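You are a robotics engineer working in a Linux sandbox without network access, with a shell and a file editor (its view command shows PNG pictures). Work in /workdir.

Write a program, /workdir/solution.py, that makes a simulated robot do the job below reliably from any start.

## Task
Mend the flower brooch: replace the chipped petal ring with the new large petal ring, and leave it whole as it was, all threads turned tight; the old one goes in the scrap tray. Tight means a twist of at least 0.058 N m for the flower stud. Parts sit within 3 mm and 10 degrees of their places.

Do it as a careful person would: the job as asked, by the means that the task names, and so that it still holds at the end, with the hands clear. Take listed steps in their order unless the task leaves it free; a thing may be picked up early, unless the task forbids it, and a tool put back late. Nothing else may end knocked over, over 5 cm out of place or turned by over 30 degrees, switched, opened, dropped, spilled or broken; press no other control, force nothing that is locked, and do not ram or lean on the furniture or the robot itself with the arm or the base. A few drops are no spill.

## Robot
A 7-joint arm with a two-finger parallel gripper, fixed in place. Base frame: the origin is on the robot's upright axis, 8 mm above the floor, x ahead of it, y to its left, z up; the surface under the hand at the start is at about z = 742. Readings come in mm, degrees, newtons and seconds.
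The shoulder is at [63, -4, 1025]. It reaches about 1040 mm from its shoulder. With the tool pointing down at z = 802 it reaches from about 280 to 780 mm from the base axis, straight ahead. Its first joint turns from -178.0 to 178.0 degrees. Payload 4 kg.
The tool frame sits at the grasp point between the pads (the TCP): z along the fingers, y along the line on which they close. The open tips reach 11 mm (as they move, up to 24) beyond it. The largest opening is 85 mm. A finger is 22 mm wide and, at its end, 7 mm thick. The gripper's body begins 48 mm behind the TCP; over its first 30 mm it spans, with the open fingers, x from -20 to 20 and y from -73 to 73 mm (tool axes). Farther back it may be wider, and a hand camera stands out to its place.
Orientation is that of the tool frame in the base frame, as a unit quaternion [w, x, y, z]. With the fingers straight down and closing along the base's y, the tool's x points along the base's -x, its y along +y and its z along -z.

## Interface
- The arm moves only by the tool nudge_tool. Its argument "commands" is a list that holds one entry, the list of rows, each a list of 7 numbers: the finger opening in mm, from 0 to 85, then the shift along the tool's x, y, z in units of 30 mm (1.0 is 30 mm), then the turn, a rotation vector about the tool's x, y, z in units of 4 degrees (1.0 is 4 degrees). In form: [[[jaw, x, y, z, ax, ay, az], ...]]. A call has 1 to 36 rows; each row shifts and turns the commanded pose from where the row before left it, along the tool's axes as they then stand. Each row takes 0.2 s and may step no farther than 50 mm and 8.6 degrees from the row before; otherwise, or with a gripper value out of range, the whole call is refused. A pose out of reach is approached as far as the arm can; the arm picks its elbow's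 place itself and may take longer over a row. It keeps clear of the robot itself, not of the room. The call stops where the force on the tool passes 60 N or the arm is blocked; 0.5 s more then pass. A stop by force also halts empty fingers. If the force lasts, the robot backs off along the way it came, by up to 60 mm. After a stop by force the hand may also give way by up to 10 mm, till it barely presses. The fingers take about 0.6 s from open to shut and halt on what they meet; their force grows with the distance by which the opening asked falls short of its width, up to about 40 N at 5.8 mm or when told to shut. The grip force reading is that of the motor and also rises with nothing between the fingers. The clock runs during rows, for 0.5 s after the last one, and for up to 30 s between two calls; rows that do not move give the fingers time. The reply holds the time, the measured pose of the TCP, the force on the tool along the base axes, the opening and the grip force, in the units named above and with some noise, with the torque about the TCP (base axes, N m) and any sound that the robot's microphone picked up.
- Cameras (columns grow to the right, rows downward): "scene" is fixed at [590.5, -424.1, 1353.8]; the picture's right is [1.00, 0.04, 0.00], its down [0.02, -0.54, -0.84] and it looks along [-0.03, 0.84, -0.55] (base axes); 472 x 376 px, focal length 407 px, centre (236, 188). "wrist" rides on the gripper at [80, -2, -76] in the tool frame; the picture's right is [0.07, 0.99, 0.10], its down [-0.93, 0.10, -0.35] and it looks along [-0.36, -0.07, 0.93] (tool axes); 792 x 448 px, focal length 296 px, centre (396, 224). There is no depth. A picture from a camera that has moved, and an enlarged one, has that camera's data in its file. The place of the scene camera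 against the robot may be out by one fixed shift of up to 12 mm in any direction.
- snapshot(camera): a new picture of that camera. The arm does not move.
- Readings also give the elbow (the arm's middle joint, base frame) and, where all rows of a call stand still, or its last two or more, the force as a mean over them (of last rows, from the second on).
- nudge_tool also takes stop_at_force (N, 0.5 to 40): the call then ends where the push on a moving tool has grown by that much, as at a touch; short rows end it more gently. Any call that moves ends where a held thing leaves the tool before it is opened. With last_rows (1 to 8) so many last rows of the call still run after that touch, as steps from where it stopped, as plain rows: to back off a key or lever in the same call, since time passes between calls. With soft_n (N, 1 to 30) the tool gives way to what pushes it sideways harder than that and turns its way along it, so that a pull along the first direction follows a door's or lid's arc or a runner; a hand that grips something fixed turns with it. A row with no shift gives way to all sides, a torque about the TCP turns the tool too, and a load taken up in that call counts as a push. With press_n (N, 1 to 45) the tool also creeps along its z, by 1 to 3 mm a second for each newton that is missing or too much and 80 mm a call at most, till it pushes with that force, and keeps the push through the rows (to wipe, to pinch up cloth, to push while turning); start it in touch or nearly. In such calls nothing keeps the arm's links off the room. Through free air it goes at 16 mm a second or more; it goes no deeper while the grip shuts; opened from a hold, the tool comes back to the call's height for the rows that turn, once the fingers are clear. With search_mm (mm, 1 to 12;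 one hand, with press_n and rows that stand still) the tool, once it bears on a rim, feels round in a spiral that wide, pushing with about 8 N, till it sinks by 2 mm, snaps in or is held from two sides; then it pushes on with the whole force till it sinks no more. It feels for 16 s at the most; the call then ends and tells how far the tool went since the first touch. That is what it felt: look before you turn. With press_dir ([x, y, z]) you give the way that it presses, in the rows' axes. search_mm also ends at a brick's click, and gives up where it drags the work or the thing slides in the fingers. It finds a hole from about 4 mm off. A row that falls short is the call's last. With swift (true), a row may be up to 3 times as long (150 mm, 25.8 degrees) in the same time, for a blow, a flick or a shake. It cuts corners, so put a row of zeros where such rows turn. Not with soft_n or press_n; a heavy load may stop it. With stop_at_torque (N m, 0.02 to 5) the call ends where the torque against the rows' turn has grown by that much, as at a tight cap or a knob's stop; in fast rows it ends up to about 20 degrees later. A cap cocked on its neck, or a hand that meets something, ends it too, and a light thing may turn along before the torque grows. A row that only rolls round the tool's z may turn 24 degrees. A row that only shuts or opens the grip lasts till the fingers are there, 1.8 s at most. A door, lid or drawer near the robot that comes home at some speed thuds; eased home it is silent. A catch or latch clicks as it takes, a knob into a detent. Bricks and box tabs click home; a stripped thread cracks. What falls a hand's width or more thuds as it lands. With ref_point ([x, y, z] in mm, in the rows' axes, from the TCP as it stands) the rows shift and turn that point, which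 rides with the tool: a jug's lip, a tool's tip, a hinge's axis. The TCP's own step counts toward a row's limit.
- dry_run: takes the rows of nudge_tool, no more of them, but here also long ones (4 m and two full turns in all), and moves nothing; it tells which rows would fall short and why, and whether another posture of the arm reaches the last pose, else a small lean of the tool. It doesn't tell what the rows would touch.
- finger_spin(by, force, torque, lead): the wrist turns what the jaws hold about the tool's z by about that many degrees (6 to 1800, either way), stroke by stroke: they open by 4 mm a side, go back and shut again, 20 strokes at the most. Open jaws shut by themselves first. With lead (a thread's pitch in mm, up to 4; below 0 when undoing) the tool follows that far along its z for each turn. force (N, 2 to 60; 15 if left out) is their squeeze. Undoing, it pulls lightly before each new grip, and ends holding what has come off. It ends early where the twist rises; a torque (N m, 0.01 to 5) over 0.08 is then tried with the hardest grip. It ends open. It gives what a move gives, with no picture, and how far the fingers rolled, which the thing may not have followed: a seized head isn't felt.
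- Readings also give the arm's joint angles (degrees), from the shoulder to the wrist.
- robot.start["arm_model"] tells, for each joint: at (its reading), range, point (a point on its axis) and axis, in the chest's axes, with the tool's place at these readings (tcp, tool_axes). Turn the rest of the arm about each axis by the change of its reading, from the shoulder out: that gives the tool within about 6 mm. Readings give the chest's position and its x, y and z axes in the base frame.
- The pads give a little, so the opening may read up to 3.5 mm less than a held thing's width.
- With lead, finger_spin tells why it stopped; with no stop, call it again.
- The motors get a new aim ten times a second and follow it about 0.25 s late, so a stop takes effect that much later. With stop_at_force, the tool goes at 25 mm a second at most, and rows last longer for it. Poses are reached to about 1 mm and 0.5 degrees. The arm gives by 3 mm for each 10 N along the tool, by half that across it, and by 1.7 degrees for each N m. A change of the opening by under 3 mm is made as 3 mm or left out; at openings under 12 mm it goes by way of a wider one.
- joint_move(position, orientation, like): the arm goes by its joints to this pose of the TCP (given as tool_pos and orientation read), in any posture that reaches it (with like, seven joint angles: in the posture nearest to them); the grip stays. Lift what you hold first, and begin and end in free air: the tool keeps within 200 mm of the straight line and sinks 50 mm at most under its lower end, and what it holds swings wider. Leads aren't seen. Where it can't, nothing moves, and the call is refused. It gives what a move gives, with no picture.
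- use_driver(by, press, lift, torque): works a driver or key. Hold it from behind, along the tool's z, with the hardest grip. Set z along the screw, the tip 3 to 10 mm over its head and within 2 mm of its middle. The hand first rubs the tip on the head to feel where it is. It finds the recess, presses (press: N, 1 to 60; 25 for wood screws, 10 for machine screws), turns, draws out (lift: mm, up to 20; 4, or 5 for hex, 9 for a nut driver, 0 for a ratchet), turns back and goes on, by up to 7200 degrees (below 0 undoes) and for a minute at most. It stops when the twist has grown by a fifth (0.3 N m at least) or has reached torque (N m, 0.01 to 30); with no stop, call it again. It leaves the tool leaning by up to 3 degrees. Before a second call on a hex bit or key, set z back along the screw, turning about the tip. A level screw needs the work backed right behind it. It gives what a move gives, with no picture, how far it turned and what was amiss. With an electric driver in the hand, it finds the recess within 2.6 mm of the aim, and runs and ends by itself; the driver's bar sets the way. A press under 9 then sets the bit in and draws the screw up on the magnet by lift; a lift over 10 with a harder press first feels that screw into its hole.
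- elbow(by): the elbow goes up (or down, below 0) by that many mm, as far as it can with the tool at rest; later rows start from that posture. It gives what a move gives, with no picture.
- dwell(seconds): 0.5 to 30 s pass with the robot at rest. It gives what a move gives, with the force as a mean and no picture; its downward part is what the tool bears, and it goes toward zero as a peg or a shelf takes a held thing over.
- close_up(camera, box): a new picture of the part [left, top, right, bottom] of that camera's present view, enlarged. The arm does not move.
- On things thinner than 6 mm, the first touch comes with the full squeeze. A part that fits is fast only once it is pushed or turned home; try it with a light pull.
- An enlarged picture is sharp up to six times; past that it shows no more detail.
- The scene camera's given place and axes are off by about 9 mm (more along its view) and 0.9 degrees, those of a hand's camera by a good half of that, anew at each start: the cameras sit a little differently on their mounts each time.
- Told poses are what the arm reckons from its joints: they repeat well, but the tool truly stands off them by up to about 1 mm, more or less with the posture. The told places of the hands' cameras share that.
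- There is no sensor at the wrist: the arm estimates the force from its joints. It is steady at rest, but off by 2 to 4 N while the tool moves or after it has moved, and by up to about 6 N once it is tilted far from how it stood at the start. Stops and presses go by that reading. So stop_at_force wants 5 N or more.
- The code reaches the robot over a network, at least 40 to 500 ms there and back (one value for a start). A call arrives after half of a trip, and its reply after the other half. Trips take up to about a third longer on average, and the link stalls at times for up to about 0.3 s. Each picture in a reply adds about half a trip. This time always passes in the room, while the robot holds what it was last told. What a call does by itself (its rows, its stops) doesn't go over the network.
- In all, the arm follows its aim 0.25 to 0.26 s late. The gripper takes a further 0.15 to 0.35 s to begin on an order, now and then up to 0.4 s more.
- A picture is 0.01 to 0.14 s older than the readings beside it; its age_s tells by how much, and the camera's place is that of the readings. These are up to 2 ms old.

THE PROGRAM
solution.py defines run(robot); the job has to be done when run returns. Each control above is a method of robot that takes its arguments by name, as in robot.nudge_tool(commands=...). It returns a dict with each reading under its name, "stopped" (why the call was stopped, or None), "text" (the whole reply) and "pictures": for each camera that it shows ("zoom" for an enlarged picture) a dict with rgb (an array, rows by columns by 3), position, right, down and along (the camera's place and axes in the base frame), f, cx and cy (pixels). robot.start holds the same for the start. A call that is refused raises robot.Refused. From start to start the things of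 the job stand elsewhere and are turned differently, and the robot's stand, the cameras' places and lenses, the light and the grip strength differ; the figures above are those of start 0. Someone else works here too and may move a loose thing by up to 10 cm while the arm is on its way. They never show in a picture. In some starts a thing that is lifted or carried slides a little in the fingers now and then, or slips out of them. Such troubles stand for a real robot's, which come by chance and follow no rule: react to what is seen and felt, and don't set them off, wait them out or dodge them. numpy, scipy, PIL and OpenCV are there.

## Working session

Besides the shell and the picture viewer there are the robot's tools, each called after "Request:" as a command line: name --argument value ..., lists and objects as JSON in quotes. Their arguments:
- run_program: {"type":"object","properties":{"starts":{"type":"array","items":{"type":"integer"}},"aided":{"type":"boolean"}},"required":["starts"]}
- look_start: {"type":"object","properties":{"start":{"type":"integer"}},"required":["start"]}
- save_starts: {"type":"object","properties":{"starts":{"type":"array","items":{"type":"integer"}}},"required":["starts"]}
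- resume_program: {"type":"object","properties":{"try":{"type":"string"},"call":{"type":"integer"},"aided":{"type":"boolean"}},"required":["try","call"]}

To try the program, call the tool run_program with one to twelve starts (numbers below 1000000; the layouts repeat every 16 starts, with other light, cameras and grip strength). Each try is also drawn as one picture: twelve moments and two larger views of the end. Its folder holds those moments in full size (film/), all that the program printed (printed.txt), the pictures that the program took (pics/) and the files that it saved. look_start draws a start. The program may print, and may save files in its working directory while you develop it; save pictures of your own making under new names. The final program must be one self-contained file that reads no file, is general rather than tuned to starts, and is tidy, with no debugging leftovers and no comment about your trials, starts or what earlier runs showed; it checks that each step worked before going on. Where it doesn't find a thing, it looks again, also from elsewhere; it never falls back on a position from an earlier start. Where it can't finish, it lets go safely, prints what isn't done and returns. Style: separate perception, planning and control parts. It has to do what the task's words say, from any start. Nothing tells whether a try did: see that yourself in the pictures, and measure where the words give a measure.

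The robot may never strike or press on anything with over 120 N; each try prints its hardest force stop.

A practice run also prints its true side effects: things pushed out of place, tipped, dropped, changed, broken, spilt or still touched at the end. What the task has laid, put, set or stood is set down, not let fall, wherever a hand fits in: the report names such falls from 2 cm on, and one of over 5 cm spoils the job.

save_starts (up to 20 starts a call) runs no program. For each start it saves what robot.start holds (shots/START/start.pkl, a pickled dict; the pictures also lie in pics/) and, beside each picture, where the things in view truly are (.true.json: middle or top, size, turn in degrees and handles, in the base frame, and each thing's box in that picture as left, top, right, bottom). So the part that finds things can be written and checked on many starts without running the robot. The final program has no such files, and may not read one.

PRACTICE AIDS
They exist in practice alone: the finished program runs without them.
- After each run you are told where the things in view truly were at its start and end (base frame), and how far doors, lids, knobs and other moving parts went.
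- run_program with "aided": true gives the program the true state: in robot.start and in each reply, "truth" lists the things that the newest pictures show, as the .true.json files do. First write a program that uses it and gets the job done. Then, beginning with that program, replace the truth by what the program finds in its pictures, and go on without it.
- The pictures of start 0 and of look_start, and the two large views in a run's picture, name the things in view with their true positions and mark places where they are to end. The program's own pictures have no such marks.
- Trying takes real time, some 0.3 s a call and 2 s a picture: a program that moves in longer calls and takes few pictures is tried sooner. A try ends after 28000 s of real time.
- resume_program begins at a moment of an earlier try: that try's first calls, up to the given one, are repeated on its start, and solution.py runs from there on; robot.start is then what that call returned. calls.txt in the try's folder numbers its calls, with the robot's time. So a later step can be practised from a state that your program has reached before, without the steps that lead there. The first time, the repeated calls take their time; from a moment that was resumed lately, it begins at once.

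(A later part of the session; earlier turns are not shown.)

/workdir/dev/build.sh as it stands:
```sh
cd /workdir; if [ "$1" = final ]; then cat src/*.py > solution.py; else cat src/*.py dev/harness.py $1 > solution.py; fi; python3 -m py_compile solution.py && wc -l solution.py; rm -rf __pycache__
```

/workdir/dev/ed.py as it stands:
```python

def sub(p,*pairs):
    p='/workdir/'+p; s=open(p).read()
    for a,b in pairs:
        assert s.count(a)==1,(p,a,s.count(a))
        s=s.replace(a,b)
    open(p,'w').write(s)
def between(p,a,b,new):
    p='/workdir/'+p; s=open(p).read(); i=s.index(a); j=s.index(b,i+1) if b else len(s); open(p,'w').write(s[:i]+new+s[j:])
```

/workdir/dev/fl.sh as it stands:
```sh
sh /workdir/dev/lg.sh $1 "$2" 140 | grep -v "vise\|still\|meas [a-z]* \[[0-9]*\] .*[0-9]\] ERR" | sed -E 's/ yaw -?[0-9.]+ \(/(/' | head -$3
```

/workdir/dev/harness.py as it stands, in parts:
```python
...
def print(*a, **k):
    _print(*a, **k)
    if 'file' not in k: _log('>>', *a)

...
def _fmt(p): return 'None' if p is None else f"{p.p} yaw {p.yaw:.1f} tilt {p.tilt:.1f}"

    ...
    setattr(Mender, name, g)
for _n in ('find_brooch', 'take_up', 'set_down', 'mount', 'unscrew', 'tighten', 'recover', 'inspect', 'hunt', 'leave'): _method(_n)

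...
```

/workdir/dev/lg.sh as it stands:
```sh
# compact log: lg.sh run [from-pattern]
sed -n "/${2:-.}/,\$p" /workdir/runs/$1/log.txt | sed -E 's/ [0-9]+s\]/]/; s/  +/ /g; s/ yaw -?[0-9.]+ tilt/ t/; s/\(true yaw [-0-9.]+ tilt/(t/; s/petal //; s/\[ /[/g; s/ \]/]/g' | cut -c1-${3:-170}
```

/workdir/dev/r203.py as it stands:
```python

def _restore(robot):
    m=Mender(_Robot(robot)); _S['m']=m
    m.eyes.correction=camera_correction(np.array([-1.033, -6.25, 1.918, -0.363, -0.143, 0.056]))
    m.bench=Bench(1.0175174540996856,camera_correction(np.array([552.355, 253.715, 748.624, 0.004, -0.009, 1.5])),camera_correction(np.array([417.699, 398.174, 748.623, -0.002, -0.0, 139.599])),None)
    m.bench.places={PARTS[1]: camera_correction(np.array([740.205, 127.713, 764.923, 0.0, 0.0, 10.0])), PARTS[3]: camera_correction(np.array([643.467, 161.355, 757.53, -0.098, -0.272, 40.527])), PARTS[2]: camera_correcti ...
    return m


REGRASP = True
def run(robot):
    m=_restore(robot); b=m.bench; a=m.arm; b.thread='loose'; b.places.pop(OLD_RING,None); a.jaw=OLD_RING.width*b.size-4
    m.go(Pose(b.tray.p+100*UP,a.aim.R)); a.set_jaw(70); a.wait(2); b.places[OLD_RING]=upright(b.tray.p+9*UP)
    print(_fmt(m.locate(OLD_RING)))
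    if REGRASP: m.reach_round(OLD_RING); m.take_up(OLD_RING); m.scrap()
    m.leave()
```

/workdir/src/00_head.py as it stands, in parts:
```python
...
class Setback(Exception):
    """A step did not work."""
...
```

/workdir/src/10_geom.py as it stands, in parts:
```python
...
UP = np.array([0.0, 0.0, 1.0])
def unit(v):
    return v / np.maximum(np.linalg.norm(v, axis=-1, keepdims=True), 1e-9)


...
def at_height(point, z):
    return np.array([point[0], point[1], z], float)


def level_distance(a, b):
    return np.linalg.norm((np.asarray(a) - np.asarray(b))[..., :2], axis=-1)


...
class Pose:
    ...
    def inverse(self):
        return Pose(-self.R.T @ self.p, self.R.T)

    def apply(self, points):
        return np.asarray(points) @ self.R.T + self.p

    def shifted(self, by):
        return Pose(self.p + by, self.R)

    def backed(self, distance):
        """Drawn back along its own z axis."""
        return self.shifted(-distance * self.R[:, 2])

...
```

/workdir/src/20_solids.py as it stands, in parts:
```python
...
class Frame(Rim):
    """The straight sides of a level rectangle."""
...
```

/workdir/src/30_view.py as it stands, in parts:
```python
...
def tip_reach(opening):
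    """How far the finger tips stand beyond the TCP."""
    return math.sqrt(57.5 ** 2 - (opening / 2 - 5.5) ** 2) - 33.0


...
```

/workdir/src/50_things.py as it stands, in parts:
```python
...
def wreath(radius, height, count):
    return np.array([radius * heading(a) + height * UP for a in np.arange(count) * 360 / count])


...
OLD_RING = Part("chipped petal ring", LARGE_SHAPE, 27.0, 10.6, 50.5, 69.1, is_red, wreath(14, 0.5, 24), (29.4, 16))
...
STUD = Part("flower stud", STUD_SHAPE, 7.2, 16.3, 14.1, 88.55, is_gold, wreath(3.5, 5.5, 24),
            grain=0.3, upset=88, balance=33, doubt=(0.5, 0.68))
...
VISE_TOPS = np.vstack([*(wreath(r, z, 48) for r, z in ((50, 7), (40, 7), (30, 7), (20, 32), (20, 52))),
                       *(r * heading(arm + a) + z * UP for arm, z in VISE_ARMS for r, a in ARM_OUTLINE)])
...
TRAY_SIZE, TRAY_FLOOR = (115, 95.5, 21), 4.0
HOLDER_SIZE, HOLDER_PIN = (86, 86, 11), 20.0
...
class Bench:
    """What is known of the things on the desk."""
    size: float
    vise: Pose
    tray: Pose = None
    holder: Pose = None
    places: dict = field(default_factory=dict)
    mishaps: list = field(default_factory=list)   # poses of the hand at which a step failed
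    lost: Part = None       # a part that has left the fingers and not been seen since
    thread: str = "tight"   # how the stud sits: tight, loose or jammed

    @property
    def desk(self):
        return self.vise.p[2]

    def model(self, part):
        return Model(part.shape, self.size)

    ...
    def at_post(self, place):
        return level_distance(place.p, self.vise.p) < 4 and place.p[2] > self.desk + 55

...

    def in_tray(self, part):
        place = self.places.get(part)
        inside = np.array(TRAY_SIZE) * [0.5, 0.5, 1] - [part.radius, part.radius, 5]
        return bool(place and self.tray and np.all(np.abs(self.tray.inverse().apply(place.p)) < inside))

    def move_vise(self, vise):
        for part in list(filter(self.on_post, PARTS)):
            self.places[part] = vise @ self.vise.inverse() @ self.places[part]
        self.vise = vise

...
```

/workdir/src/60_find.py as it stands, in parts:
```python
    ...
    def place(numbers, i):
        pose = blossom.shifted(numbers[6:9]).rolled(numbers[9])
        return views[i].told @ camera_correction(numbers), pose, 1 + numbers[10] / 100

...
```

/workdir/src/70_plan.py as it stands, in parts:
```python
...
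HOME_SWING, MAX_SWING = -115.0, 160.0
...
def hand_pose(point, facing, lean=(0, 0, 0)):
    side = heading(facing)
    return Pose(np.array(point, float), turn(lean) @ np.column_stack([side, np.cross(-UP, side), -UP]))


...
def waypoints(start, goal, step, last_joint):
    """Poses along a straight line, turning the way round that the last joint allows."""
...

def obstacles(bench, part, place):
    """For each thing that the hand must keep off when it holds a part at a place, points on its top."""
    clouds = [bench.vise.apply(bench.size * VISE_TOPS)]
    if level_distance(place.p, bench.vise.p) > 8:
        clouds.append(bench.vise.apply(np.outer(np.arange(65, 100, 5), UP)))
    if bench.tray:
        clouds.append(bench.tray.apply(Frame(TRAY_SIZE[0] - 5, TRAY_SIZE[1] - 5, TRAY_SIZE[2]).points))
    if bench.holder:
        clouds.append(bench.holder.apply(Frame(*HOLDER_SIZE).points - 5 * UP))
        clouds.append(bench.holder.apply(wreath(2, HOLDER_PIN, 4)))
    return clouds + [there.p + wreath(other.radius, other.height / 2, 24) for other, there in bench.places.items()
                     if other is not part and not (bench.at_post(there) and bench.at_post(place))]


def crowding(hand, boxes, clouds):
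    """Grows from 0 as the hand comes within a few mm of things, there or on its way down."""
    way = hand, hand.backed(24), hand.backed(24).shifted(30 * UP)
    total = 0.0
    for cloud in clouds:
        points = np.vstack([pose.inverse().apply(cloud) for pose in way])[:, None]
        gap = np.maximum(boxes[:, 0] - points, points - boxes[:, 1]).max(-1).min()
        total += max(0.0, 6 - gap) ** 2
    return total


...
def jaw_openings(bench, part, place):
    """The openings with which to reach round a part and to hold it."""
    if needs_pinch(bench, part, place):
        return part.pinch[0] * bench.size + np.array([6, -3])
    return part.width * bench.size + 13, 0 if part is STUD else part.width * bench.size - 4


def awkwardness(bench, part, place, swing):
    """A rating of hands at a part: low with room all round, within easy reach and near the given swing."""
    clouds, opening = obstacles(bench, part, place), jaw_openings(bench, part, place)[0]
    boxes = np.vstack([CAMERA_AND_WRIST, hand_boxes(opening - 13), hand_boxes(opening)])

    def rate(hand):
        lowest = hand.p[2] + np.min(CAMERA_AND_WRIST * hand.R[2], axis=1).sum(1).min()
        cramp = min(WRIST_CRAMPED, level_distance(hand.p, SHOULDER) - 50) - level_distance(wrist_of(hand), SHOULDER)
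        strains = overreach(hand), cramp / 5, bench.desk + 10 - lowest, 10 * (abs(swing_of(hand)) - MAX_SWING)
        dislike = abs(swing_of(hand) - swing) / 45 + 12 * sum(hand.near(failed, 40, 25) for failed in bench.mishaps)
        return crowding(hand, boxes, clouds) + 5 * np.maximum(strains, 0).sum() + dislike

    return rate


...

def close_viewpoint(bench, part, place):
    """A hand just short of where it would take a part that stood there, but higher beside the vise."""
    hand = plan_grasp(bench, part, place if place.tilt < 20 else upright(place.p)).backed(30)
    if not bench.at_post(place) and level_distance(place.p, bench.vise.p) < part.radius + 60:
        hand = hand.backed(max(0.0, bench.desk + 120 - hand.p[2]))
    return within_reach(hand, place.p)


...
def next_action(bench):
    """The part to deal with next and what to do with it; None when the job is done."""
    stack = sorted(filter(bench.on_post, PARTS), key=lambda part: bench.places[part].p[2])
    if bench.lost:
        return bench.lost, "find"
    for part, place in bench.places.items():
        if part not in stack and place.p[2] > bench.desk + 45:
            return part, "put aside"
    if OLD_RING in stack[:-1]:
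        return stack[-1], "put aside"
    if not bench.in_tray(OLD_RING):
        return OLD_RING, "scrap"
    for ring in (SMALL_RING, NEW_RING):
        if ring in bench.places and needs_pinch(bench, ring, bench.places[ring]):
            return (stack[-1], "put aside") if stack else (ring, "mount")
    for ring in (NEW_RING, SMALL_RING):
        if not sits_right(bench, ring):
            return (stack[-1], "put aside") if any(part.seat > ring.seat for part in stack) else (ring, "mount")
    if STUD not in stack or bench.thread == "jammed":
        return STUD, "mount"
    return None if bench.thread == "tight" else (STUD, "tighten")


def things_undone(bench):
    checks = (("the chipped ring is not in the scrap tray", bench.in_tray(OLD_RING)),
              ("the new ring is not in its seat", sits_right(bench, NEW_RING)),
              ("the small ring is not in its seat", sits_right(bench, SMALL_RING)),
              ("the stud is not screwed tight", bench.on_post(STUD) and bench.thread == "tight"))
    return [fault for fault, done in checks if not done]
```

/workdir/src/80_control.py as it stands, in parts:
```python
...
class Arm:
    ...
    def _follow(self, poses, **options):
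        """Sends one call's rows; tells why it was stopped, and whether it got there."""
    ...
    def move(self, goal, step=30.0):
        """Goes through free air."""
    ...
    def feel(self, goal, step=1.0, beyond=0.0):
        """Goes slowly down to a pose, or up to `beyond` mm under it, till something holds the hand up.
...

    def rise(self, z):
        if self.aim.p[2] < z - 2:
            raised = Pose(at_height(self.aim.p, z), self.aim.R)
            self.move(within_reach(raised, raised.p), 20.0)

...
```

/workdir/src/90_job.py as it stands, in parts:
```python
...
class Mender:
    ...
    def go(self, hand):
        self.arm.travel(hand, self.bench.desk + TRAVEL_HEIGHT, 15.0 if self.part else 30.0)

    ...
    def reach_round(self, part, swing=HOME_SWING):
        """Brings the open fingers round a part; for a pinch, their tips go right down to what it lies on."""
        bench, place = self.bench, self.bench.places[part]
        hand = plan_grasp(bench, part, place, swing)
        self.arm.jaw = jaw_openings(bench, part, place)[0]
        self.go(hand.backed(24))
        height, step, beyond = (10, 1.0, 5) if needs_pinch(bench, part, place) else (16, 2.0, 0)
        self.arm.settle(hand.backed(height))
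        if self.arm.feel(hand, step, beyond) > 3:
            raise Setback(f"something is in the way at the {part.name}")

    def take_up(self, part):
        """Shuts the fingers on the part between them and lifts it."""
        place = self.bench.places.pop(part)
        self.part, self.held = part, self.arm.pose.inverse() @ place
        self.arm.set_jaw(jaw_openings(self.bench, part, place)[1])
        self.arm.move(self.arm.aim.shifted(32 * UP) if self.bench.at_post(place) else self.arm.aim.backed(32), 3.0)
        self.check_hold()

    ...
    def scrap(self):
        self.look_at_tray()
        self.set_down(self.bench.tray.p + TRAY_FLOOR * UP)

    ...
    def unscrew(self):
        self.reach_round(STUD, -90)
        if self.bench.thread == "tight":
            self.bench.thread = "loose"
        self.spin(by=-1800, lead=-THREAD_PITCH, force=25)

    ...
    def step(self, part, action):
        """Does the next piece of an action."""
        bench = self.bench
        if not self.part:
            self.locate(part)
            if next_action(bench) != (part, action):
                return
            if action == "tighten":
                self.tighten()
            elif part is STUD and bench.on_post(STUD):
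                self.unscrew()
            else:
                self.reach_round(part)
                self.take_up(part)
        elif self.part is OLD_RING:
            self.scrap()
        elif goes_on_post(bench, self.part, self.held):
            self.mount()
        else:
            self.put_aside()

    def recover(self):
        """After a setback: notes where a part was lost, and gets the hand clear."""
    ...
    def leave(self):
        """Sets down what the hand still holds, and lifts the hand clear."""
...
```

```bash
cd /workdir && python3 - <<'E'
exec(open('dev/ed.py').read())
between('src/70_plan.py','def obstacles(','def crowding','''def fixture_tops(bench):
    """For the vise, the tray and the holder, points on their tops."""
    clouds = [bench.vise.apply(bench.size * VISE_TOPS)]
    if bench.tray:
        clouds.append(bench.tray.apply(Frame(TRAY_SIZE[0] - 5, TRAY_SIZE[1] - 5, TRAY_SIZE[2]).points))
    if bench.holder:
        clouds.append(bench.holder.apply(Frame(*HOLDER_SIZE).points - 5 * UP))
        clouds.append(bench.holder.apply(wreath(2, HOLDER_PIN, 4)))
    return clouds


def obstacles(bench, part, place):
    """For each thing that the hand must keep off when it holds a part at a place, points on its top."""
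    clouds = fixture_tops(bench)
    if level_distance(place.p, bench.vise.p) > 8:
        clouds.append(bench.vise.apply(np.outer(np.arange(65, 100, 5), UP)))
    return clouds + [there.p + wreath(other.radius, other.height / 2, 24) for other, there in bench.places.items()
                     if other is not part and not (bench.at_post(there) and bench.at_post(place))]


''')
sub('src/70_plan.py',
('def awkwardness(bench, part, place, swing):','def awkwardness(bench, part, place, swing, opening=None):'),
('    clouds, opening = obstacles(bench, part, place), jaw_openings(bench, part, place)[0]\n','    clouds, opening = obstacles(bench, part, place), opening or jaw_openings(bench, part, place)[0]\n'),
('''def close_viewpoint(''','''def plan_slide(bench, part, place):
    """For a part that is hemmed in: the shut hand on its top, and a shift away from the things round it."""
    away = place.p - np.vstack(fixture_tops(bench))
    way = np.sum(away / np.sum(away ** 2, 1, keepdims=True) ** 2, axis=0)
    hands = [hand_pose(place.p, facing).backed(tip_reach(0) + part.height / 2) for facing in range(0, 360, 15)]
    return min(hands, key=awkwardness(bench, part, place, HOME_SWING, 13)), 18 * unit(at_height(way, 0))


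def close_viewpoint('''))
sub('src/50_things.py',('''    thread: str''','''    hemmed: Part = None     # a part that the fingers could not get round
    thread: str'''))
sub('src/80_control.py',('''    def rise(self, z):''','''    def wipe(self, shift, force):
        """Shifts the hand while it presses on what is under it."""
        self._follow(waypoints(self.aim, self.aim.shifted(shift), 1.0, self.last_joint), press_n=force)
        self.aim = self.pose

    def rise(self, z):'''))
sub('src/90_job.py',('''            raise Setback(f"something is in the way at the {part.name}")
''','''            bench.hemmed = part
            raise Setback(f"something is in the way at the {part.name}")

    def slide_free(self, part):
        """Presses lightly on a part with the shut fingers and slides it toward the open."""
        hand, shift = plan_slide(self.bench, part, self.bench.places[part])
        self.bench.hemmed, self.arm.jaw = None, 0.0
        self.go(hand.backed(30))
        self.arm.feel(hand, beyond=10)
        self.arm.wipe(shift, 5)
        self.bench.places[part] = self.bench.places[part].shifted(shift)
        self.arm.move(self.arm.aim.backed(30), 8.0)
'''),
('''                self.unscrew()
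            else:''','''                self.unscrew()
            elif part is bench.hemmed and bench.places[part].p[2] < bench.desk + 35:
                self.slide_free(part)
            else:'''))
s=open('dev/r203.py').read()
s=s.replace("if REGRASP: m.reach_round(OLD_RING); m.take_up(OLD_RING); m.scrap()","""for k in range(8):
        if b.in_tray(OLD_RING): break
        try: m.step(*next_action(b))
        except Setback as s: print(s); m.recover()
    print(_fmt(b.places[OLD_RING]), b.in_tray(OLD_RING))""")
open('dev/r203.py','w').write(s)
sub('dev/harness.py',("'hunt', 'leave')","'hunt', 'leave', 'slide_free')"))
E
python3 dev/state.py 045_start200 333 > dev/r200.py; cat >> dev/r200.py <<'E'

def run(robot):
    m=_restore(robot); b=m.bench; a=m.arm; b.thread='loose'
    for k in range(12):
        if m.part: print('HELD',_fmt(m.held)); break
        try: m.step(*next_action(b))
        except Setback as s: print(s); m.recover()
    m.leave()
E
sh dev/build.sh dev/r203.py
```

```text
1881 solution.py
```

Request:
resume_program --try "045_start203" --call 120 --aided true

```text
start 203: the program ran to its end; ended at 697 s after 130 calls; force stops 0; side effects: none; picture: runs/048_start203/film.png
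truly, at the start (base frame, mm): brooch vise middle [552.0, 254.0, 793.0], turned 1.0 degrees; large petal ring middle [738.0, 128.0, 765.0], turned 56.0 degrees; small petal ring middle [552.0, 254.0, 827.0], turned 1.0 degrees; flower stud middle [552.0, 254.0, 840.0], turned 112.0 degrees; chipped petal ring middle [552.0, 254.0, 819.0], turned 1.0 degrees; brooch scrap top [419.0, 399.0, 753.0], turned -41.0 degrees
truly, at the end (base frame, mm): brooch vise middle [552.0, 254.0, 793.0], turned 1.0 degrees; large petal ring middle [738.0, 128.0, 765.0], turned 56.0 degrees; small petal ring middle [555.0, 383.0, 753.0], turned -13.0 degrees; flower stud middle [643.0, 161.0, 757.0], turned -122.0 degrees; chipped petal ring middle [388.0, 386.0, 767.0], turned -153.0 degrees; brooch scrap top [421.0, 398.0, 753.0], turned -39.0 degrees; scrap tray middle [421.0, 398.0, 759.0], turned -39.0 degrees
truly, parts that move: label printer power button slides from 0 (shut) to 2 (open) mm: -0 at the start, -0 to -0 on the way, -0 at the end; label printer print button slides from 0 (shut) to 2 (open) mm: -0 at the start, -0 to -0 on the way, -0 at the end
[383.5 384.7 768.8] yaw -7.2 tilt 154.6
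something is in the way at the chipped petal ring
something is in the way at the chipped petal ring
something is in the way at the chipped petal ring
something is in the way at the chipped petal ring
[401.1 399.9 767.1] yaw -15.2 tilt 156.7 False
```

```bash
cd /workdir && sh dev/build.sh dev/r200.py
```

```text
1877 solution.py
```

Request:
resume_program --try "045_start200" --call 330 --aided true

```text
start 200: the program ran to its end; ended at 1093 s after 126 calls; force stops 0; side effects: none; picture: runs/049_start200/film.png
truly, at the start (base frame, mm): brooch vise middle [445.0, 297.0, 787.0], turned -12.0 degrees; large petal ring middle [648.0, 165.0, 748.0], turned -80.0 degrees; small petal ring middle [445.0, 297.0, 820.0], turned -12.0 degrees; flower stud middle [445.0, 297.0, 832.0], turned -12.0 degrees; chipped petal ring middle [445.0, 297.0, 812.0], turned -12.0 degrees; brooch scrap top [349.0, 428.0, 747.0], turned -17.0 degrees; scrap tray middle [349.0, 428.0, 753.0], turned -17.0 degrees
truly, at the end (base frame, mm): brooch vise middle [445.0, 297.0, 787.0], turned -12.0 degrees; large petal ring middle [445.0, 297.0, 812.0], turned -102.0 degrees; small petal ring middle [488.0, 423.0, 747.0], turned 87.0 degrees; flower stud middle [539.0, 212.0, 751.0], turned 9.0 degrees; chipped petal ring middle [336.0, 451.0, 752.0], turned 112.0 degrees; brooch scrap top [351.0, 429.0, 747.0], turned -17.0 degrees; scrap tray middle [351.0, 429.0, 753.0], turned -17.0 degrees; petal holder middle [655.0, 262.0, 751.0], turned -47.0 degrees; label printer print button middle [710.0, 664.0, 830.0], slid to -0.0 (shut 0.0, open 2.0); label printer power button middle [657.0, 708.0, 830.0], slid to -0.0 (shut 0.0, open 2.0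); leaflet middle [850.0, 524.0, 937.0], turned -40.0 degrees; label printer middle [696.0, 700.0, 785.0], turned -39.0 degrees; label printer lid middle [731.0, 742.0, 840.0], turned to -0.0 degrees (shut 0.0, open 100.0); code scanner power button middle [580.0, 850.0, 1007.0], slid to -0.0 (shut 0.0, open 2.0); label roll middle [730.0, 741.0, 784.0], turned -129.0 degrees; code scanner middle [564.0, 831.0, 874.0], turned -39.0 degrees
truly, parts that move: label printer print button slides from 0 (shut) to 2 (open) mm: -0 at the start, -0 to -0 on the way, -0 at the end; label printer power button slides from 0 (shut) to 2 (open) mm: -0 at the start, -0 to -0 on the way, -0 at the end; label printer lid turns from 0 (shut) to 100 (open) degrees: -0 at the start, -0 to -0 on the way, -0 at the end; code scanner power button slides from 0 (shut) to 2 (open) mm: -0 at the start, -0 to -0 on the way, -0 at the end
something is in the way at the small petal ring
something is in the way at the small petal ring
the small petal ring is not in the fingers
the small petal ring is not in the fingers
HELD [ 0.3  0.1 23.6] yaw 24.0 tilt 169.8
```

```bash
cd /workdir && for r in 048_start203 049_start200; do sh dev/fl.sh $r SLIDE 14; grep -A1 -B1 press_n runs/$r/trace.txt | sed -E 's/\[[-0-9., ]{34,}\], //' | cut -c1-170 | head -3; done
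```

```text
[35] SLIDE_FREE chipped ring
[41] feel 10 -> 1.7 calls 3 F [1.0, 0.0, -0.7]
[46] meas chipped [46] None None TRUE [384.0, 384.0, 769.0] t 155
[49] meas chipped [46, 49] [384.3 383.9 768.9] t 154.5 [0.86, 0.87] ERR [0.3 -0.1 -0.1](t 155)
[59] feel 0 -> 13.0 calls 4 F [0.8, 1.0, 1.0]
[59] >> something is in the way at the chipped ring
[59] RECOVER
[67] meas chipped [64, 67] [387.5 381.8 768.7] t 154.7 [0.84, 0.88] ERR [0.5 -0.2 -0.3](t 155)
[67] SLIDE_FREE chipped ring
[72] feel 10 -> 1.4 calls 2 F [1.6, 0.3, -0.2]
[80] meas chipped [77, 80] [392.6 386.3 766.9] t 157.6 [0.88, 0.88] ERR [-0.4 -0.7 -0.1](t 158)
[88] feel 0 -> 10.8 calls 2 F [2.8, 0.7, 1.7]
[88] >> something is in the way at the chipped ring
[88] RECOVER
41 nudge_tool {'commands': (12, 0.0), 'stop_at_force': 5} [489.3, [385.1, 383.2, 800.2], [1.0, 0.0, -0.7], [0.09, 0.24, -0.1], 0.0, 27.3, "stopped in row 4: the force on 
42 nudge_tool {'commands': (18, 0.0), 'press_n': 5} [493.6, [395.9, 395.4, 791.0], [1.6, 1.2, -0.3], [0.05, 0.35, -0.01], 0.0, 27.2, None] []
43 nudge_tool {'commands': (5, 0.0)} [495.2, [396.0, 395.7, 821.1], [3.9, 1.4, -0.9], [-0.03, 0.69, -0.11], 0.0, 26.8, None] []
[23] SLIDE_FREE small ring
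[27] feel 10 -> -2.4 calls 1 F [0.3, 1.5, 0.0]
[35] meas small [32, 35] [360.6 416.8 748.6] t 9.8 [0.78, 0.81] ERR [-1.4 -0.2 -2.4](t 0)
[43] feel 0 -> 3.1 calls 2 F [-0.7, 1.5, 0.7]
[43] >> something is in the way at the small ring
[43] RECOVER
[50] meas small [47, 50] [364.2 414.5 750.] t 0.7 [0.86, 0.8] ERR [-0.8 -1.5 -1.](t 0)
[50] SLIDE_FREE small ring
[54] feel 10 -> -0.6 calls 1 F [0.5, 0.5, 0.4]
[59] spot small 59 45 [] TRUE [355.0, 428.0, 751.0] t 0
[62] meas small [59, 62] [354. 426.8 750.3] t 0.2 [0.76, 0.74] ERR [-1. -1.2 -0.7](t 0)
[69] TAKE_UP small ring
[71] >> the small ring is not in the fingers
[71] RECOVER
27 nudge_tool {'commands': (36, 0.0), 'stop_at_force': 5} [884.8, [360.2, 399.9, 777.8], [0.3, 1.5, 0.0], [-0.23, -0.08, 0.14], 0.0, 33.9, "stopped in row 36: the force o
28 nudge_tool {'commands': (18, 0.0), 'press_n': 5} [889.1, [357.3, 417.3, 777.6], [2.1, -0.1, 4.9], [-0.48, 0.22, 0.13], 0.0, 32.7, None] []
29 nudge_tool {'commands': (5, 0.0)} [890.8, [355.5, 417.3, 804.3], [-0.1, 2.2, -1.1], [-0.37, -0.13, 0.23], 0.0, 34.4, None] []
```

```bash
cd /workdir && python3 - <<'E'
exec(open('dev/ed.py').read())
between('src/50_things.py','    def in_tray(','    def move_vise','''    def in_tray(self, part, wholly=False):
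        """Whether the middle of a part, or all of it, lies within the tray's walls."""
        place = self.places.get(part)
        inside = np.array(TRAY_SIZE) * [0.5, 0.5, 1] - ([part.radius, part.radius, 5] if wholly else [8, 8, -5])
        return bool(place and self.tray and np.all(np.abs(self.tray.inverse().apply(place.p)) < inside))

''')
sub('src/70_plan.py',
('''    return None if bench.thread == "tight" else (STUD, "tighten")
''','''    if bench.thread != "tight":
        return STUD, "tighten"
    return None if bench.in_tray(OLD_RING, wholly=True) else (OLD_RING, "scrap")
'''),
('("the chipped ring is not in the scrap tray", bench.in_tray(OLD_RING))','("the chipped ring is not inside the scrap tray", bench.in_tray(OLD_RING, wholly=True))'))
E
sh dev/build.sh; rm -rf old/src_v5; cp -r src old/src_v5
```

```text
1864 solution.py
```

Request:
run_program --starts '[201,208,209,210,211,212,213,214,215,216,217,218]' --aided true

```text
start 201: the program ran to its end; ended at 820 s after 291 calls; force stops 0; side effects: none; picture: runs/050_start201/film.png
truly, at the start (base frame, mm): brooch vise middle [488.0, 478.0, 787.0], turned -31.0 degrees; large petal ring middle [594.0, 212.0, 750.0], turned 142.0 degrees; small petal ring middle [488.0, 478.0, 819.0], turned -31.0 degrees; flower stud middle [488.0, 478.0, 830.0], turned -31.0 degrees; chipped petal ring middle [488.0, 478.0, 811.0], turned -31.0 degrees; brooch scrap top [343.0, 570.0, 748.0], turned -33.0 degrees; scrap tray middle [343.0, 570.0, 755.0], turned -33.0 degrees
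truly, at the end (base frame, mm): brooch vise middle [488.0, 478.0, 787.0], turned -30.0 degrees; large petal ring middle [489.0, 478.0, 811.0], turned -166.0 degrees; small petal ring middle [488.0, 477.0, 819.0], turned -31.0 degrees; flower stud middle [488.0, 478.0, 830.0], turned -16.0 degrees; chipped petal ring middle [346.0, 572.0, 754.0], turned -68.0 degrees; brooch scrap top [343.0, 570.0, 748.0], turned -33.0 degrees; scrap tray middle [343.0, 570.0, 755.0], turned -33.0 degrees; petal holder middle [650.0, 382.0, 752.0], turned -74.0 degrees; label printer print button middle [689.0, 743.0, 832.0], slid to -0.0 (shut 0.0, open 2.0); leaflet middle [828.0, 606.0, 939.0], turned -43.0 degrees; label printer power button middle [639.0, 789.0, 832.0], slid to -0.0 (shut 0.0, open 2.0); label printer middle [677.0, 779.0, 787.0], turned -43.0 degrees; label printer lid middle [715.0, 819.0, 842.0], turned to -0.0 degrees (shut 0.0, open 100.0)
truly, parts that move: label printer print button slides from 0 (shut) to 2 (open) mm: -0 at the start, -0 to -0 on the way, -0 at the end; label printer power button slides from 0 (shut) to 2 (open) mm: -0 at the start, -0 to -0 on the way, -0 at the end; label printer lid turns from 0 (shut) to 100 (open) degrees: -0 at the start, -0 to -0 on the way, -0 at the end; seal embosser handle turns from 0 (shut) to 18 (open) degrees: -0 at the start, -0 to -0 on the way, -0 at the end
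The brooch is mended and the chipped ring is in the scrap tray.

start 208: the program ran to its end; ended at 862 s after 291 calls; force stops 0; side effects: none; picture: runs/050_start208/film.png
truly, at the start (base frame, mm): brooch vise middle [583.0, 285.0, 785.0], turned -34.0 degrees; large petal ring middle [731.0, 163.0, 758.0], turned -21.0 degrees; small petal ring middle [583.0, 285.0, 818.0], turned -34.0 degrees; flower stud middle [583.0, 285.0, 830.0], turned -179.0 degrees; chipped petal ring middle [583.0, 285.0, 810.0], turned -34.0 degrees; brooch scrap top [389.0, 402.0, 746.0], turned -59.0 degrees; scrap tray middle [389.0, 402.0, 753.0], turned -59.0 degrees
truly, at the end (base frame, mm): brooch vise middle [583.0, 285.0, 785.0], turned -34.0 degrees; large petal ring middle [582.0, 285.0, 810.0], turned -34.0 degrees; small petal ring middle [582.0, 285.0, 817.0], turned -35.0 degrees; flower stud middle [583.0, 285.0, 829.0], turned -19.0 degrees; chipped petal ring middle [389.0, 403.0, 751.0], turned 98.0 degrees; brooch scrap top [389.0, 402.0, 746.0], turned -59.0 degrees; petal holder middle [716.0, 181.0, 750.0], turned -22.0 degrees; scrap tray middle [389.0, 402.0, 753.0], turned -59.0 degrees; leaflet middle [928.0, 444.0, 937.0], turned -46.0 degrees; label printer print button middle [798.0, 593.0, 830.0], slid to -0.0 (shut 0.0, open 2.0); label printer power button middle [749.0, 641.0, 830.0], slid to -0.0 (shut 0.0, open 2.0)
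truly, parts that move: label printer print button slides from 0 (shut) to 2 (open) mm: -0 at the start, -0 to -0 on the way, -0 at the end; label printer power button slides from 0 (shut) to 2 (open) mm: -0 at the start, -0 to -0 on the way, -0 at the end; label printer lid turns from 0 (shut) to 100 (open) degrees: -0 at the start, -0 to -0 on the way, -0 at the end; code scanner power button slides from 0 (shut) to 2 (open) mm: -0 at the start, -0 to -0 on the way, -0 at the end; seal embosser handle turns from 0 (shut) to 18 (open) degrees: -0 at the start, -0 to -0 on the way, -0 at the end
The brooch is mended and the chipped ring is in the scrap tray.

start 209: the program ran to its end; ended at 826 s after 279 calls; force stops 0; side effects: none; picture: runs/050_start209/film.png
truly, at the start (base frame, mm): brooch vise middle [501.0, 263.0, 802.0], turned -77.0 degrees; large petal ring middle [698.0, 138.0, 775.0], turned 52.0 degrees; small petal ring middle [501.0, 263.0, 836.0], turned -77.0 degrees; flower stud middle [501.0, 263.0, 848.0], turned -77.0 degrees; chipped petal ring middle [501.0, 263.0, 828.0], turned -77.0 degrees; brooch scrap top [384.0, 412.0, 762.0], turned -70.0 degrees; scrap tray middle [384.0, 412.0, 769.0], turned -70.0 degrees
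truly, at the end (base frame, mm): brooch vise middle [501.0, 263.0, 802.0], turned -77.0 degrees; large petal ring middle [501.0, 263.0, 828.0], turned 13.0 degrees; small petal ring middle [501.0, 263.0, 836.0], turned -78.0 degrees; flower stud middle [501.0, 263.0, 848.0], turned -122.0 degrees; chipped petal ring middle [386.0, 410.0, 767.0], turned 42.0 degrees; brooch scrap top [384.0, 412.0, 762.0], turned -70.0 degrees; scrap tray middle [384.0, 412.0, 769.0], turned -70.0 degrees; petal holder middle [684.0, 149.0, 767.0], turned -25.0 degrees
truly, parts that move: label printer print button slides from 0 (shut) to 2 (open) mm: -0 at the start, -0 to -0 on the way, -0 at the end; label printer power button slides from 0 (shut) to 2 (open) mm: -0 at the start, -0 to -0 on the way, -0 at the end; label printer lid turns from 0 (shut) to 100 (open) degrees: -0 at the start, -0 to -0 on the way, -0 at the end; code scanner power button slides from 0 (shut) to 2 (open) mm: -0 at the start, -0 to -0 on the way, -0 at the end; seal embosser handle turns from 0 (shut) to 18 (open) degrees: -0 at the start, -0 to -0 on the way, -0 at the end
The brooch is mended and the chipped ring is in the scrap tray.

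start 210: the program ran to its end; ended at 940 s after 318 calls; force stops 0; side effects: none; picture: runs/050_start210/film.png
truly, at the start (base frame, mm): brooch vise middle [505.0, 460.0, 797.0], turned -15.0 degrees; large petal ring middle [562.0, 294.0, 770.0], turned -41.0 degrees; small petal ring middle [505.0, 460.0, 829.0], turned -15.0 degrees; flower stud middle [505.0, 460.0, 841.0], turned 137.0 degrees; chipped petal ring middle [505.0, 460.0, 821.0], turned -15.0 degrees; brooch scrap top [235.0, 539.0, 758.0], turned -18.0 degrees; scrap tray middle [235.0, 539.0, 765.0], turned -18.0 degrees; petal holder middle [563.0, 326.0, 762.0], turned -44.0 degrees
truly, at the end (base frame, mm): brooch vise middle [505.0, 460.0, 797.0], turned -16.0 degrees; large petal ring middle [505.0, 459.0, 821.0], turned -16.0 degrees; small petal ring middle [505.0, 459.0, 829.0], turned -16.0 degrees; flower stud middle [505.0, 460.0, 840.0], turned -100.0 degrees; chipped petal ring middle [236.0, 539.0, 763.0], turned -12.0 degrees; brooch scrap top [235.0, 539.0, 758.0], turned -18.0 degrees; petal holder middle [563.0, 326.0, 762.0], turned -44.0 degrees; leaflet middle [776.0, 604.0, 949.0], turned -41.0 degrees; label printer print button middle [642.0, 743.0, 842.0], slid to -0.0 (shut 0.0, open 2.0); scrap tray middle [235.0, 539.0, 765.0], turned -18.0 degrees; label printer power button middle [589.0, 787.0, 842.0], slid to -0.0 (shut 0.0, open 2.0); label printer middle [628.0, 778.0, 797.0], turned -40.0 degrees; label printer lid middle [664.0, 821.0, 852.0], turned to -0.0 degrees (shut 0.0, open 100.0); tape roll middle [785.0, 694.0, 1237.0], turned -41.0 degrees; label roll middle [663.0, 819.0, 797.0], turned -130.0 degrees
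truly, parts that move: label printer print button slides from 0 (shut) to 2 (open) mm: -0 at the start, -0 to -0 on the way, -0 at the end; label printer power button slides from 0 (shut) to 2 (open) mm: -0 at the start, -0 to -0 on the way, -0 at the end; label printer lid turns from 0 (shut) to 100 (open) degrees: -0 at the start, -0 to -0 on the way, -0 at the end; code scanner power button slides from 0 (shut) to 2 (open) mm: -0 at the start, -0 to -0 on the way, -0 at the end
The brooch is mended and the chipped ring is in the scrap tray.

start 211: the program ran to its end; ended at 982 s after 353 calls; force stops 0; side effects: none; picture: runs/050_start211/film.png
truly, at the start (base frame, mm): brooch vise middle [551.0, 179.0, 796.0], turned -81.0 degrees; large petal ring middle [659.0, 94.0, 758.0], turned -36.0 degrees; small petal ring middle [551.0, 179.0, 828.0], turned -81.0 degrees; flower stud middle [551.0, 179.0, 840.0], turned -81.0 degrees; chipped petal ring middle [551.0, 179.0, 821.0], turned -81.0 degrees; brooch scrap top [487.0, 373.0, 757.0], turned -31.0 degrees; petal holder middle [760.0, 62.0, 761.0], turned -40.0 degrees; scrap tray middle [487.0, 373.0, 764.0], turned -31.0 degrees
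truly, at the end (base frame, mm): brooch vise middle [551.0, 179.0, 796.0], turned -81.0 degrees; large petal ring middle [551.0, 179.0, 821.0], turned -36.0 degrees; small petal ring middle [551.0, 179.0, 828.0], turned -82.0 degrees; flower stud middle [551.0, 179.0, 840.0], turned -136.0 degrees; chipped petal ring middle [489.0, 372.0, 762.0], turned -68.0 degrees; brooch scrap top [487.0, 373.0, 757.0], turned -31.0 degrees; scrap tray middle [487.0, 373.0, 764.0], turned -31.0 degrees; petal holder middle [760.0, 62.0, 761.0], turned -40.0 degrees; leaflet middle [935.0, 293.0, 948.0], turned -54.0 degrees; label printer print button middle [848.0, 470.0, 841.0], slid to -0.0 (shut 0.0, open 2.0)
truly, parts that move: label printer print button slides from 0 (shut) to 2 (open) mm: -0 at the start, -0 to -0 on the way, -0 at the end; label printer power button slides from 0 (shut) to 2 (open) mm: -0 at the start, -0 to -0 on the way, -0 at the end; label printer lid turns from 0 (shut) to 100 (open) degrees: -0 at the start, -0 to -0 on the way, -0 at the end
Trying again: a part slipped from the fingers.
The brooch is mended and the chipped ring is in the scrap tray.

start 212: the program ran to its end; ended at 767 s after 269 calls; force stops 0; side effects: none; picture: runs/050_start212/film.png
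truly, at the start (base frame, mm): brooch vise middle [511.0, 437.0, 795.0], turned -91.0 degrees; large petal ring middle [647.0, 244.0, 768.0], turned -29.0 degrees; small petal ring middle [511.0, 437.0, 828.0], turned -91.0 degrees; flower stud middle [511.0, 437.0, 840.0], turned -91.0 degrees; chipped petal ring middle [511.0, 437.0, 820.0], turned -91.0 degrees; brooch scrap top [331.0, 502.0, 755.0], turned -55.0 degrees; petal holder middle [646.0, 258.0, 760.0], turned -35.0 degrees
truly, at the end (base frame, mm): brooch vise middle [511.0, 437.0, 795.0], turned -91.0 degrees; large petal ring middle [511.0, 437.0, 820.0], turned 0.0 degrees; small petal ring middle [511.0, 437.0, 828.0], turned -91.0 degrees; flower stud middle [511.0, 437.0, 840.0], turned -35.0 degrees; chipped petal ring middle [330.0, 502.0, 761.0], turned 47.0 degrees; brooch scrap top [331.0, 502.0, 755.0], turned -55.0 degrees; scrap tray middle [331.0, 502.0, 762.0], turned -55.0 degrees; petal holder middle [646.0, 258.0, 760.0], turned -35.0 degrees; label printer print button middle [701.0, 722.0, 839.0], slid to -0.0 (shut 0.0, open 2.0); leaflet middle [851.0, 596.0, 946.0], turned -39.0 degrees; label printer power button middle [648.0, 764.0, 839.0], slid to -0.0 (shut 0.0, open 2.0); label printer middle [687.0, 757.0, 794.0], turned -39.0 degrees; label printer lid middle [722.0, 800.0, 849.0], turned to -0.0 degrees (shut 0.0, open 100.0)
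truly, parts that move: label printer print button slides from 0 (shut) to 2 (open) mm: -0 at the start, -0 to -0 on the way, -0 at the end; label printer power button slides from 0 (shut) to 2 (open) mm: -0 at the start, -0 to -0 on the way, -0 at the end; label printer lid turns from 0 (shut) to 100 (open) degrees: -0 at the start, -0 to -0 on the way, -0 at the end
The brooch is mended and the chipped ring is in the scrap tray.

start 213: the program ran to its end; ended at 811 s after 280 calls; force stops 0; side effects: none; picture: runs/050_start213/film.png
truly, at the start (base frame, mm): brooch vise middle [536.0, 334.0, 797.0], turned -7.0 degrees; large petal ring middle [721.0, 127.0, 769.0], turned -86.0 degrees; small petal ring middle [536.0, 334.0, 830.0], turned -7.0 degrees; flower stud middle [536.0, 334.0, 841.0], turned -7.0 degrees; chipped petal ring middle [536.0, 334.0, 822.0], turned -7.0 degrees; brooch scrap top [497.0, 531.0, 757.0], turned -55.0 degrees
truly, at the end (base frame, mm): brooch vise middle [536.0, 334.0, 797.0], turned -7.0 degrees; large petal ring middle [536.0, 335.0, 822.0], turned -52.0 degrees; small petal ring middle [536.0, 335.0, 830.0], turned -7.0 degrees; flower stud middle [536.0, 334.0, 841.0], turned 59.0 degrees; chipped petal ring middle [499.0, 531.0, 763.0], turned 137.0 degrees; brooch scrap top [497.0, 531.0, 757.0], turned -55.0 degrees; scrap tray middle [497.0, 531.0, 764.0], turned -55.0 degrees; petal holder middle [733.0, 157.0, 762.0], turned -53.0 degrees
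truly, parts that move: label printer power button slides from 0 (shut) to 2 (open) mm: -0 at the start, -0 to -0 on the way, -0 at the end; label printer print button slides from 0 (shut) to 2 (open) mm: -0 at the start, -0 to -0 on the way, -0 at the end; code scanner power button slides from 0 (shut) to 2 (open) mm: -0 at the start, -0 to -0 on the way, -0 at the end; seal embosser handle turns from 0 (shut) to 18 (open) degrees: -0 at the start, -0 to -0 on the way, -0 at the end; label printer lid turns from 0 (shut) to 100 (open) degrees: -0 at the start, -0 to -0 on the way, -0 at the end
The brooch is mended and the chipped ring is in the scrap tray.

start 214: the program ran to its end; ended at 885 s after 314 calls; force stops 0; side effects: none; picture: runs/050_start214/film.png
truly, at the start (base frame, mm): brooch vise middle [574.0, 362.0, 797.0], turned -95.0 degrees; large petal ring middle [689.0, 327.0, 761.0], turned 143.0 degrees; small petal ring middle [574.0, 362.0, 829.0], turned -95.0 degrees; flower stud middle [574.0, 362.0, 841.0], turned -95.0 degrees; chipped petal ring middle [574.0, 362.0, 822.0], turned -95.0 degrees; brooch scrap top [497.0, 586.0, 759.0], turned -54.0 degrees; petal holder middle [787.0, 291.0, 763.0], turned -21.0 degrees; scrap tray middle [497.0, 586.0, 766.0], turned -54.0 degrees
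truly, at the end (base frame, mm): brooch vise middle [574.0, 362.0, 797.0], turned -95.0 degrees; large petal ring middle [573.0, 362.0, 822.0], turned -140.0 degrees; small petal ring middle [574.0, 362.0, 829.0], turned -96.0 degrees; flower stud middle [574.0, 362.0, 841.0], turned -42.0 degrees; chipped petal ring middle [497.0, 584.0, 765.0], turned -23.0 degrees; brooch scrap top [497.0, 586.0, 759.0], turned -54.0 degrees; petal holder middle [787.0, 291.0, 763.0], turned -21.0 degrees; scrap tray middle [497.0, 586.0, 766.0], turned -54.0 degrees
truly, parts that move: label printer print button slides from 0 (shut) to 2 (open) mm: -0 at the start, -0 to -0 on the way, -0 at the end; label printer power button slides from 0 (shut) to 2 (open) mm: -0 at the start, -0 to -0 on the way, -0 at the end; label printer lid turns from 0 (shut) to 100 (open) degrees: -0 at the start, -0 to -0 on the way, -0 at the end; seal embosser handle turns from 0 (shut) to 18 (open) degrees: -0 at the start, -0 to -0 on the way, -0 at the end
The brooch is mended and the chipped ring is in the scrap tray.

start 215: the program ran to its end; ended at 805 s after 264 calls; force stops 0; side effects: none; picture: runs/050_start215/film.png
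truly, at the start (base frame, mm): brooch vise middle [456.0, 444.0, 792.0], turned -78.0 degrees; large petal ring middle [544.0, 281.0, 764.0], turned -5.0 degrees; small petal ring middle [456.0, 444.0, 826.0], turned -78.0 degrees; flower stud middle [456.0, 444.0, 839.0], turned -78.0 degrees; chipped petal ring middle [456.0, 444.0, 818.0], turned -78.0 degrees; brooch scrap top [265.0, 520.0, 751.0], turned -48.0 degrees; scrap tray middle [265.0, 520.0, 758.0], turned -48.0 degrees
truly, at the end (base frame, mm): brooch vise middle [456.0, 444.0, 792.0], turned -78.0 degrees; large petal ring middle [456.0, 444.0, 818.0], turned 56.0 degrees; small petal ring middle [456.0, 444.0, 826.0], turned -79.0 degrees; flower stud middle [456.0, 444.0, 839.0], turned -4.0 degrees; chipped petal ring middle [265.0, 514.0, 757.0], turned -13.0 degrees; brooch scrap top [265.0, 520.0, 751.0], turned -48.0 degrees; petal holder middle [563.0, 306.0, 756.0], turned -46.0 degrees; scrap tray middle [265.0, 520.0, 758.0], turned -48.0 degrees; label printer print button middle [631.0, 722.0, 835.0], slid to -0.0 (shut 0.0, open 2.0); label printer power button middle [578.0, 765.0, 835.0], slid to -0.0 (shut 0.0, open 2.0); leaflet middle [789.0, 604.0, 942.0], turned -41.0 degrees; label printer middle [617.0, 757.0, 790.0], turned -39.0 degrees; label printer lid middle [652.0, 800.0, 845.0], turned to -0.0 degrees (shut 0.0, open 100.0)
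truly, parts that move: label printer print button slides from 0 (shut) to 2 (open) mm: -0 at the start, -0 to -0 on the way, -0 at the end; label printer power button slides from 0 (shut) to 2 (open) mm: -0 at the start, -0 to -0 on the way, -0 at the end; label printer lid turns from 0 (shut) to 100 (open) degrees: -0 at the start, -0 to -0 on the way, -0 at the end; code scanner power button slides from 0 (shut) to 2 (open) mm: -0 at the start, -0 to -0 on the way, -0 at the end
The brooch is mended and the chipped ring is in the scrap tray.

start 216: the program ran to its end; ended at 733 s after 266 calls; force stops 0; side effects: none; picture: runs/050_start216/film.png
truly, at the start (base frame, mm): brooch vise middle [445.0, 297.0, 787.0], turned -12.0 degrees; large petal ring middle [648.0, 165.0, 748.0], turned -80.0 degrees; small petal ring middle [445.0, 297.0, 820.0], turned -12.0 degrees; flower stud middle [445.0, 297.0, 832.0], turned -12.0 degrees; chipped petal ring middle [445.0, 297.0, 812.0], turned -12.0 degrees; brooch scrap top [349.0, 428.0, 747.0], turned -17.0 degrees; scrap tray middle [349.0, 428.0, 753.0], turned -17.0 degrees; petal holder middle [655.0, 262.0, 751.0], turned -47.0 degrees
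truly, at the end (base frame, mm): brooch vise middle [445.0, 298.0, 787.0], turned -12.0 degrees; large petal ring middle [444.0, 297.0, 812.0], turned -12.0 degrees; small petal ring middle [445.0, 298.0, 820.0], turned -12.0 degrees; flower stud middle [445.0, 298.0, 832.0], turned 50.0 degrees; chipped petal ring middle [348.0, 429.0, 752.0], turned 107.0 degrees; brooch scrap top [349.0, 428.0, 747.0], turned -17.0 degrees; scrap tray middle [349.0, 428.0, 753.0], turned -17.0 degrees; petal holder middle [655.0, 262.0, 751.0], turned -47.0 degrees
truly, parts that move: label printer print button slides from 0 (shut) to 2 (open) mm: -0 at the start, -0 to -0 on the way, -0 at the end; label printer power button slides from 0 (shut) to 2 (open) mm: -0 at the start, -0 to -0 on the way, -0 at the end; label printer lid turns from 0 (shut) to 100 (open) degrees: -0 at the start, -0 to -0 on the way, -0 at the end
The brooch is mended and the chipped ring is in the scrap tray.

start 217: the program ran to its end; ended at 919 s after 322 calls; force stops 0; side effects: none; picture: runs/050_start217/film.png
truly, at the start (base frame, mm): brooch vise middle [488.0, 478.0, 787.0], turned -31.0 degrees; large petal ring middle [594.0, 212.0, 750.0], turned 142.0 degrees; small petal ring middle [488.0, 478.0, 819.0], turned -31.0 degrees; flower stud middle [488.0, 478.0, 830.0], turned -31.0 degrees; chipped petal ring middle [488.0, 478.0, 811.0], turned -31.0 degrees; brooch scrap top [343.0, 570.0, 748.0], turned -33.0 degrees; scrap tray middle [343.0, 570.0, 755.0], turned -33.0 degrees; petal holder middle [650.0, 382.0, 752.0], turned -74.0 degrees
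truly, at the end (base frame, mm): brooch vise middle [488.0, 478.0, 787.0], turned -31.0 degrees; large petal ring middle [488.0, 478.0, 811.0], turned -165.0 degrees; small petal ring middle [488.0, 477.0, 819.0], turned -31.0 degrees; flower stud middle [488.0, 478.0, 830.0], turned -17.0 degrees; chipped petal ring middle [345.0, 570.0, 754.0], turned 42.0 degrees; brooch scrap top [343.0, 570.0, 748.0], turned -33.0 degrees; scrap tray middle [343.0, 570.0, 755.0], turned -33.0 degrees; petal holder middle [650.0, 382.0, 752.0], turned -74.0 degrees; label printer print button middle [689.0, 743.0, 832.0], slid to -0.0 (shut 0.0, open 2.0); leaflet middle [828.0, 606.0, 939.0], turned -43.0 degrees; label printer power button middle [639.0, 789.0, 832.0], slid to -0.0 (shut 0.0, open 2.0); label printer middle [677.0, 779.0, 787.0], turned -43.0 degrees; label printer lid middle [715.0, 819.0, 842.0], turned to -0.0 degrees (shut 0.0, open 100.0)
truly, parts that move: label printer print button slides from 0 (shut) to 2 (open) mm: -0 at the start, -0 to -0 on the way, -0 at the end; label printer power button slides from 0 (shut) to 2 (open) mm: -0 at the start, -0 to -0 on the way, -0 at the end; label printer lid turns from 0 (shut) to 100 (open) degrees: -0 at the start, -0 to -0 on the way, -0 at the end; seal embosser handle turns from 0 (shut) to 18 (open) degrees: -0 at the start, -0 to -0 on the way, -0 at the end
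The brooch is mended and the chipped ring is in the scrap tray.

start 218: the program ran to its end; ended at 814 s after 265 calls; force stops 0; side effects: none; picture: runs/050_start218/film.png
truly, at the start (base frame, mm): brooch vise middle [557.0, 323.0, 797.0], turned -4.0 degrees; large petal ring middle [649.0, 152.0, 769.0], turned -137.0 degrees; small petal ring middle [557.0, 323.0, 830.0], turned -4.0 degrees; flower stud middle [557.0, 323.0, 842.0], turned -164.0 degrees; chipped petal ring middle [557.0, 323.0, 822.0], turned -4.0 degrees; brooch scrap top [387.0, 395.0, 757.0], turned -82.0 degrees; petal holder middle [624.0, 167.0, 762.0], turned -61.0 degrees; scrap tray middle [387.0, 395.0, 764.0], turned -82.0 degrees
truly, at the end (base frame, mm): brooch vise middle [557.0, 323.0, 797.0], turned -4.0 degrees; large petal ring middle [557.0, 323.0, 822.0], turned -94.0 degrees; small petal ring middle [557.0, 323.0, 830.0], turned -4.0 degrees; flower stud middle [557.0, 323.0, 842.0], turned -17.0 degrees; chipped petal ring middle [387.0, 397.0, 763.0], turned 107.0 degrees; brooch scrap top [387.0, 395.0, 757.0], turned -82.0 degrees; petal holder middle [624.0, 167.0, 762.0], turned -61.0 degrees; scrap tray middle [387.0, 395.0, 764.0], turned -82.0 degrees; label printer print button middle [770.0, 558.0, 841.0], slid to -0.0 (shut 0.0, open 2.0); leaflet middle [898.0, 415.0, 948.0], turned -51.0 degrees; label printer power button middle [727.0, 611.0, 841.0], slid to -0.0 (shut 0.0, open 2.0); label printer middle [763.0, 595.0, 796.0], turned -51.0 degrees; label printer lid middle [806.0, 630.0, 851.0], turned to -0.0 degrees (shut 0.0, open 100.0); label roll middle [805.0, 629.0, 797.0], turned -141.0 degrees
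truly, parts that move: label printer print button slides from 0 (shut) to 2 (open) mm: -0 at the start, -0 to -0 on the way, -0 at the end; label printer power button slides from 0 (shut) to 2 (open) mm: -0 at the start, -0 to -0 on the way, -0 at the end; label printer lid turns from 0 (shut) to 100 (open) degrees: -0 at the start, -0 to -0 on the way, -0 at the end
The brooch is mended and the chipped ring is in the scrap tray.
```

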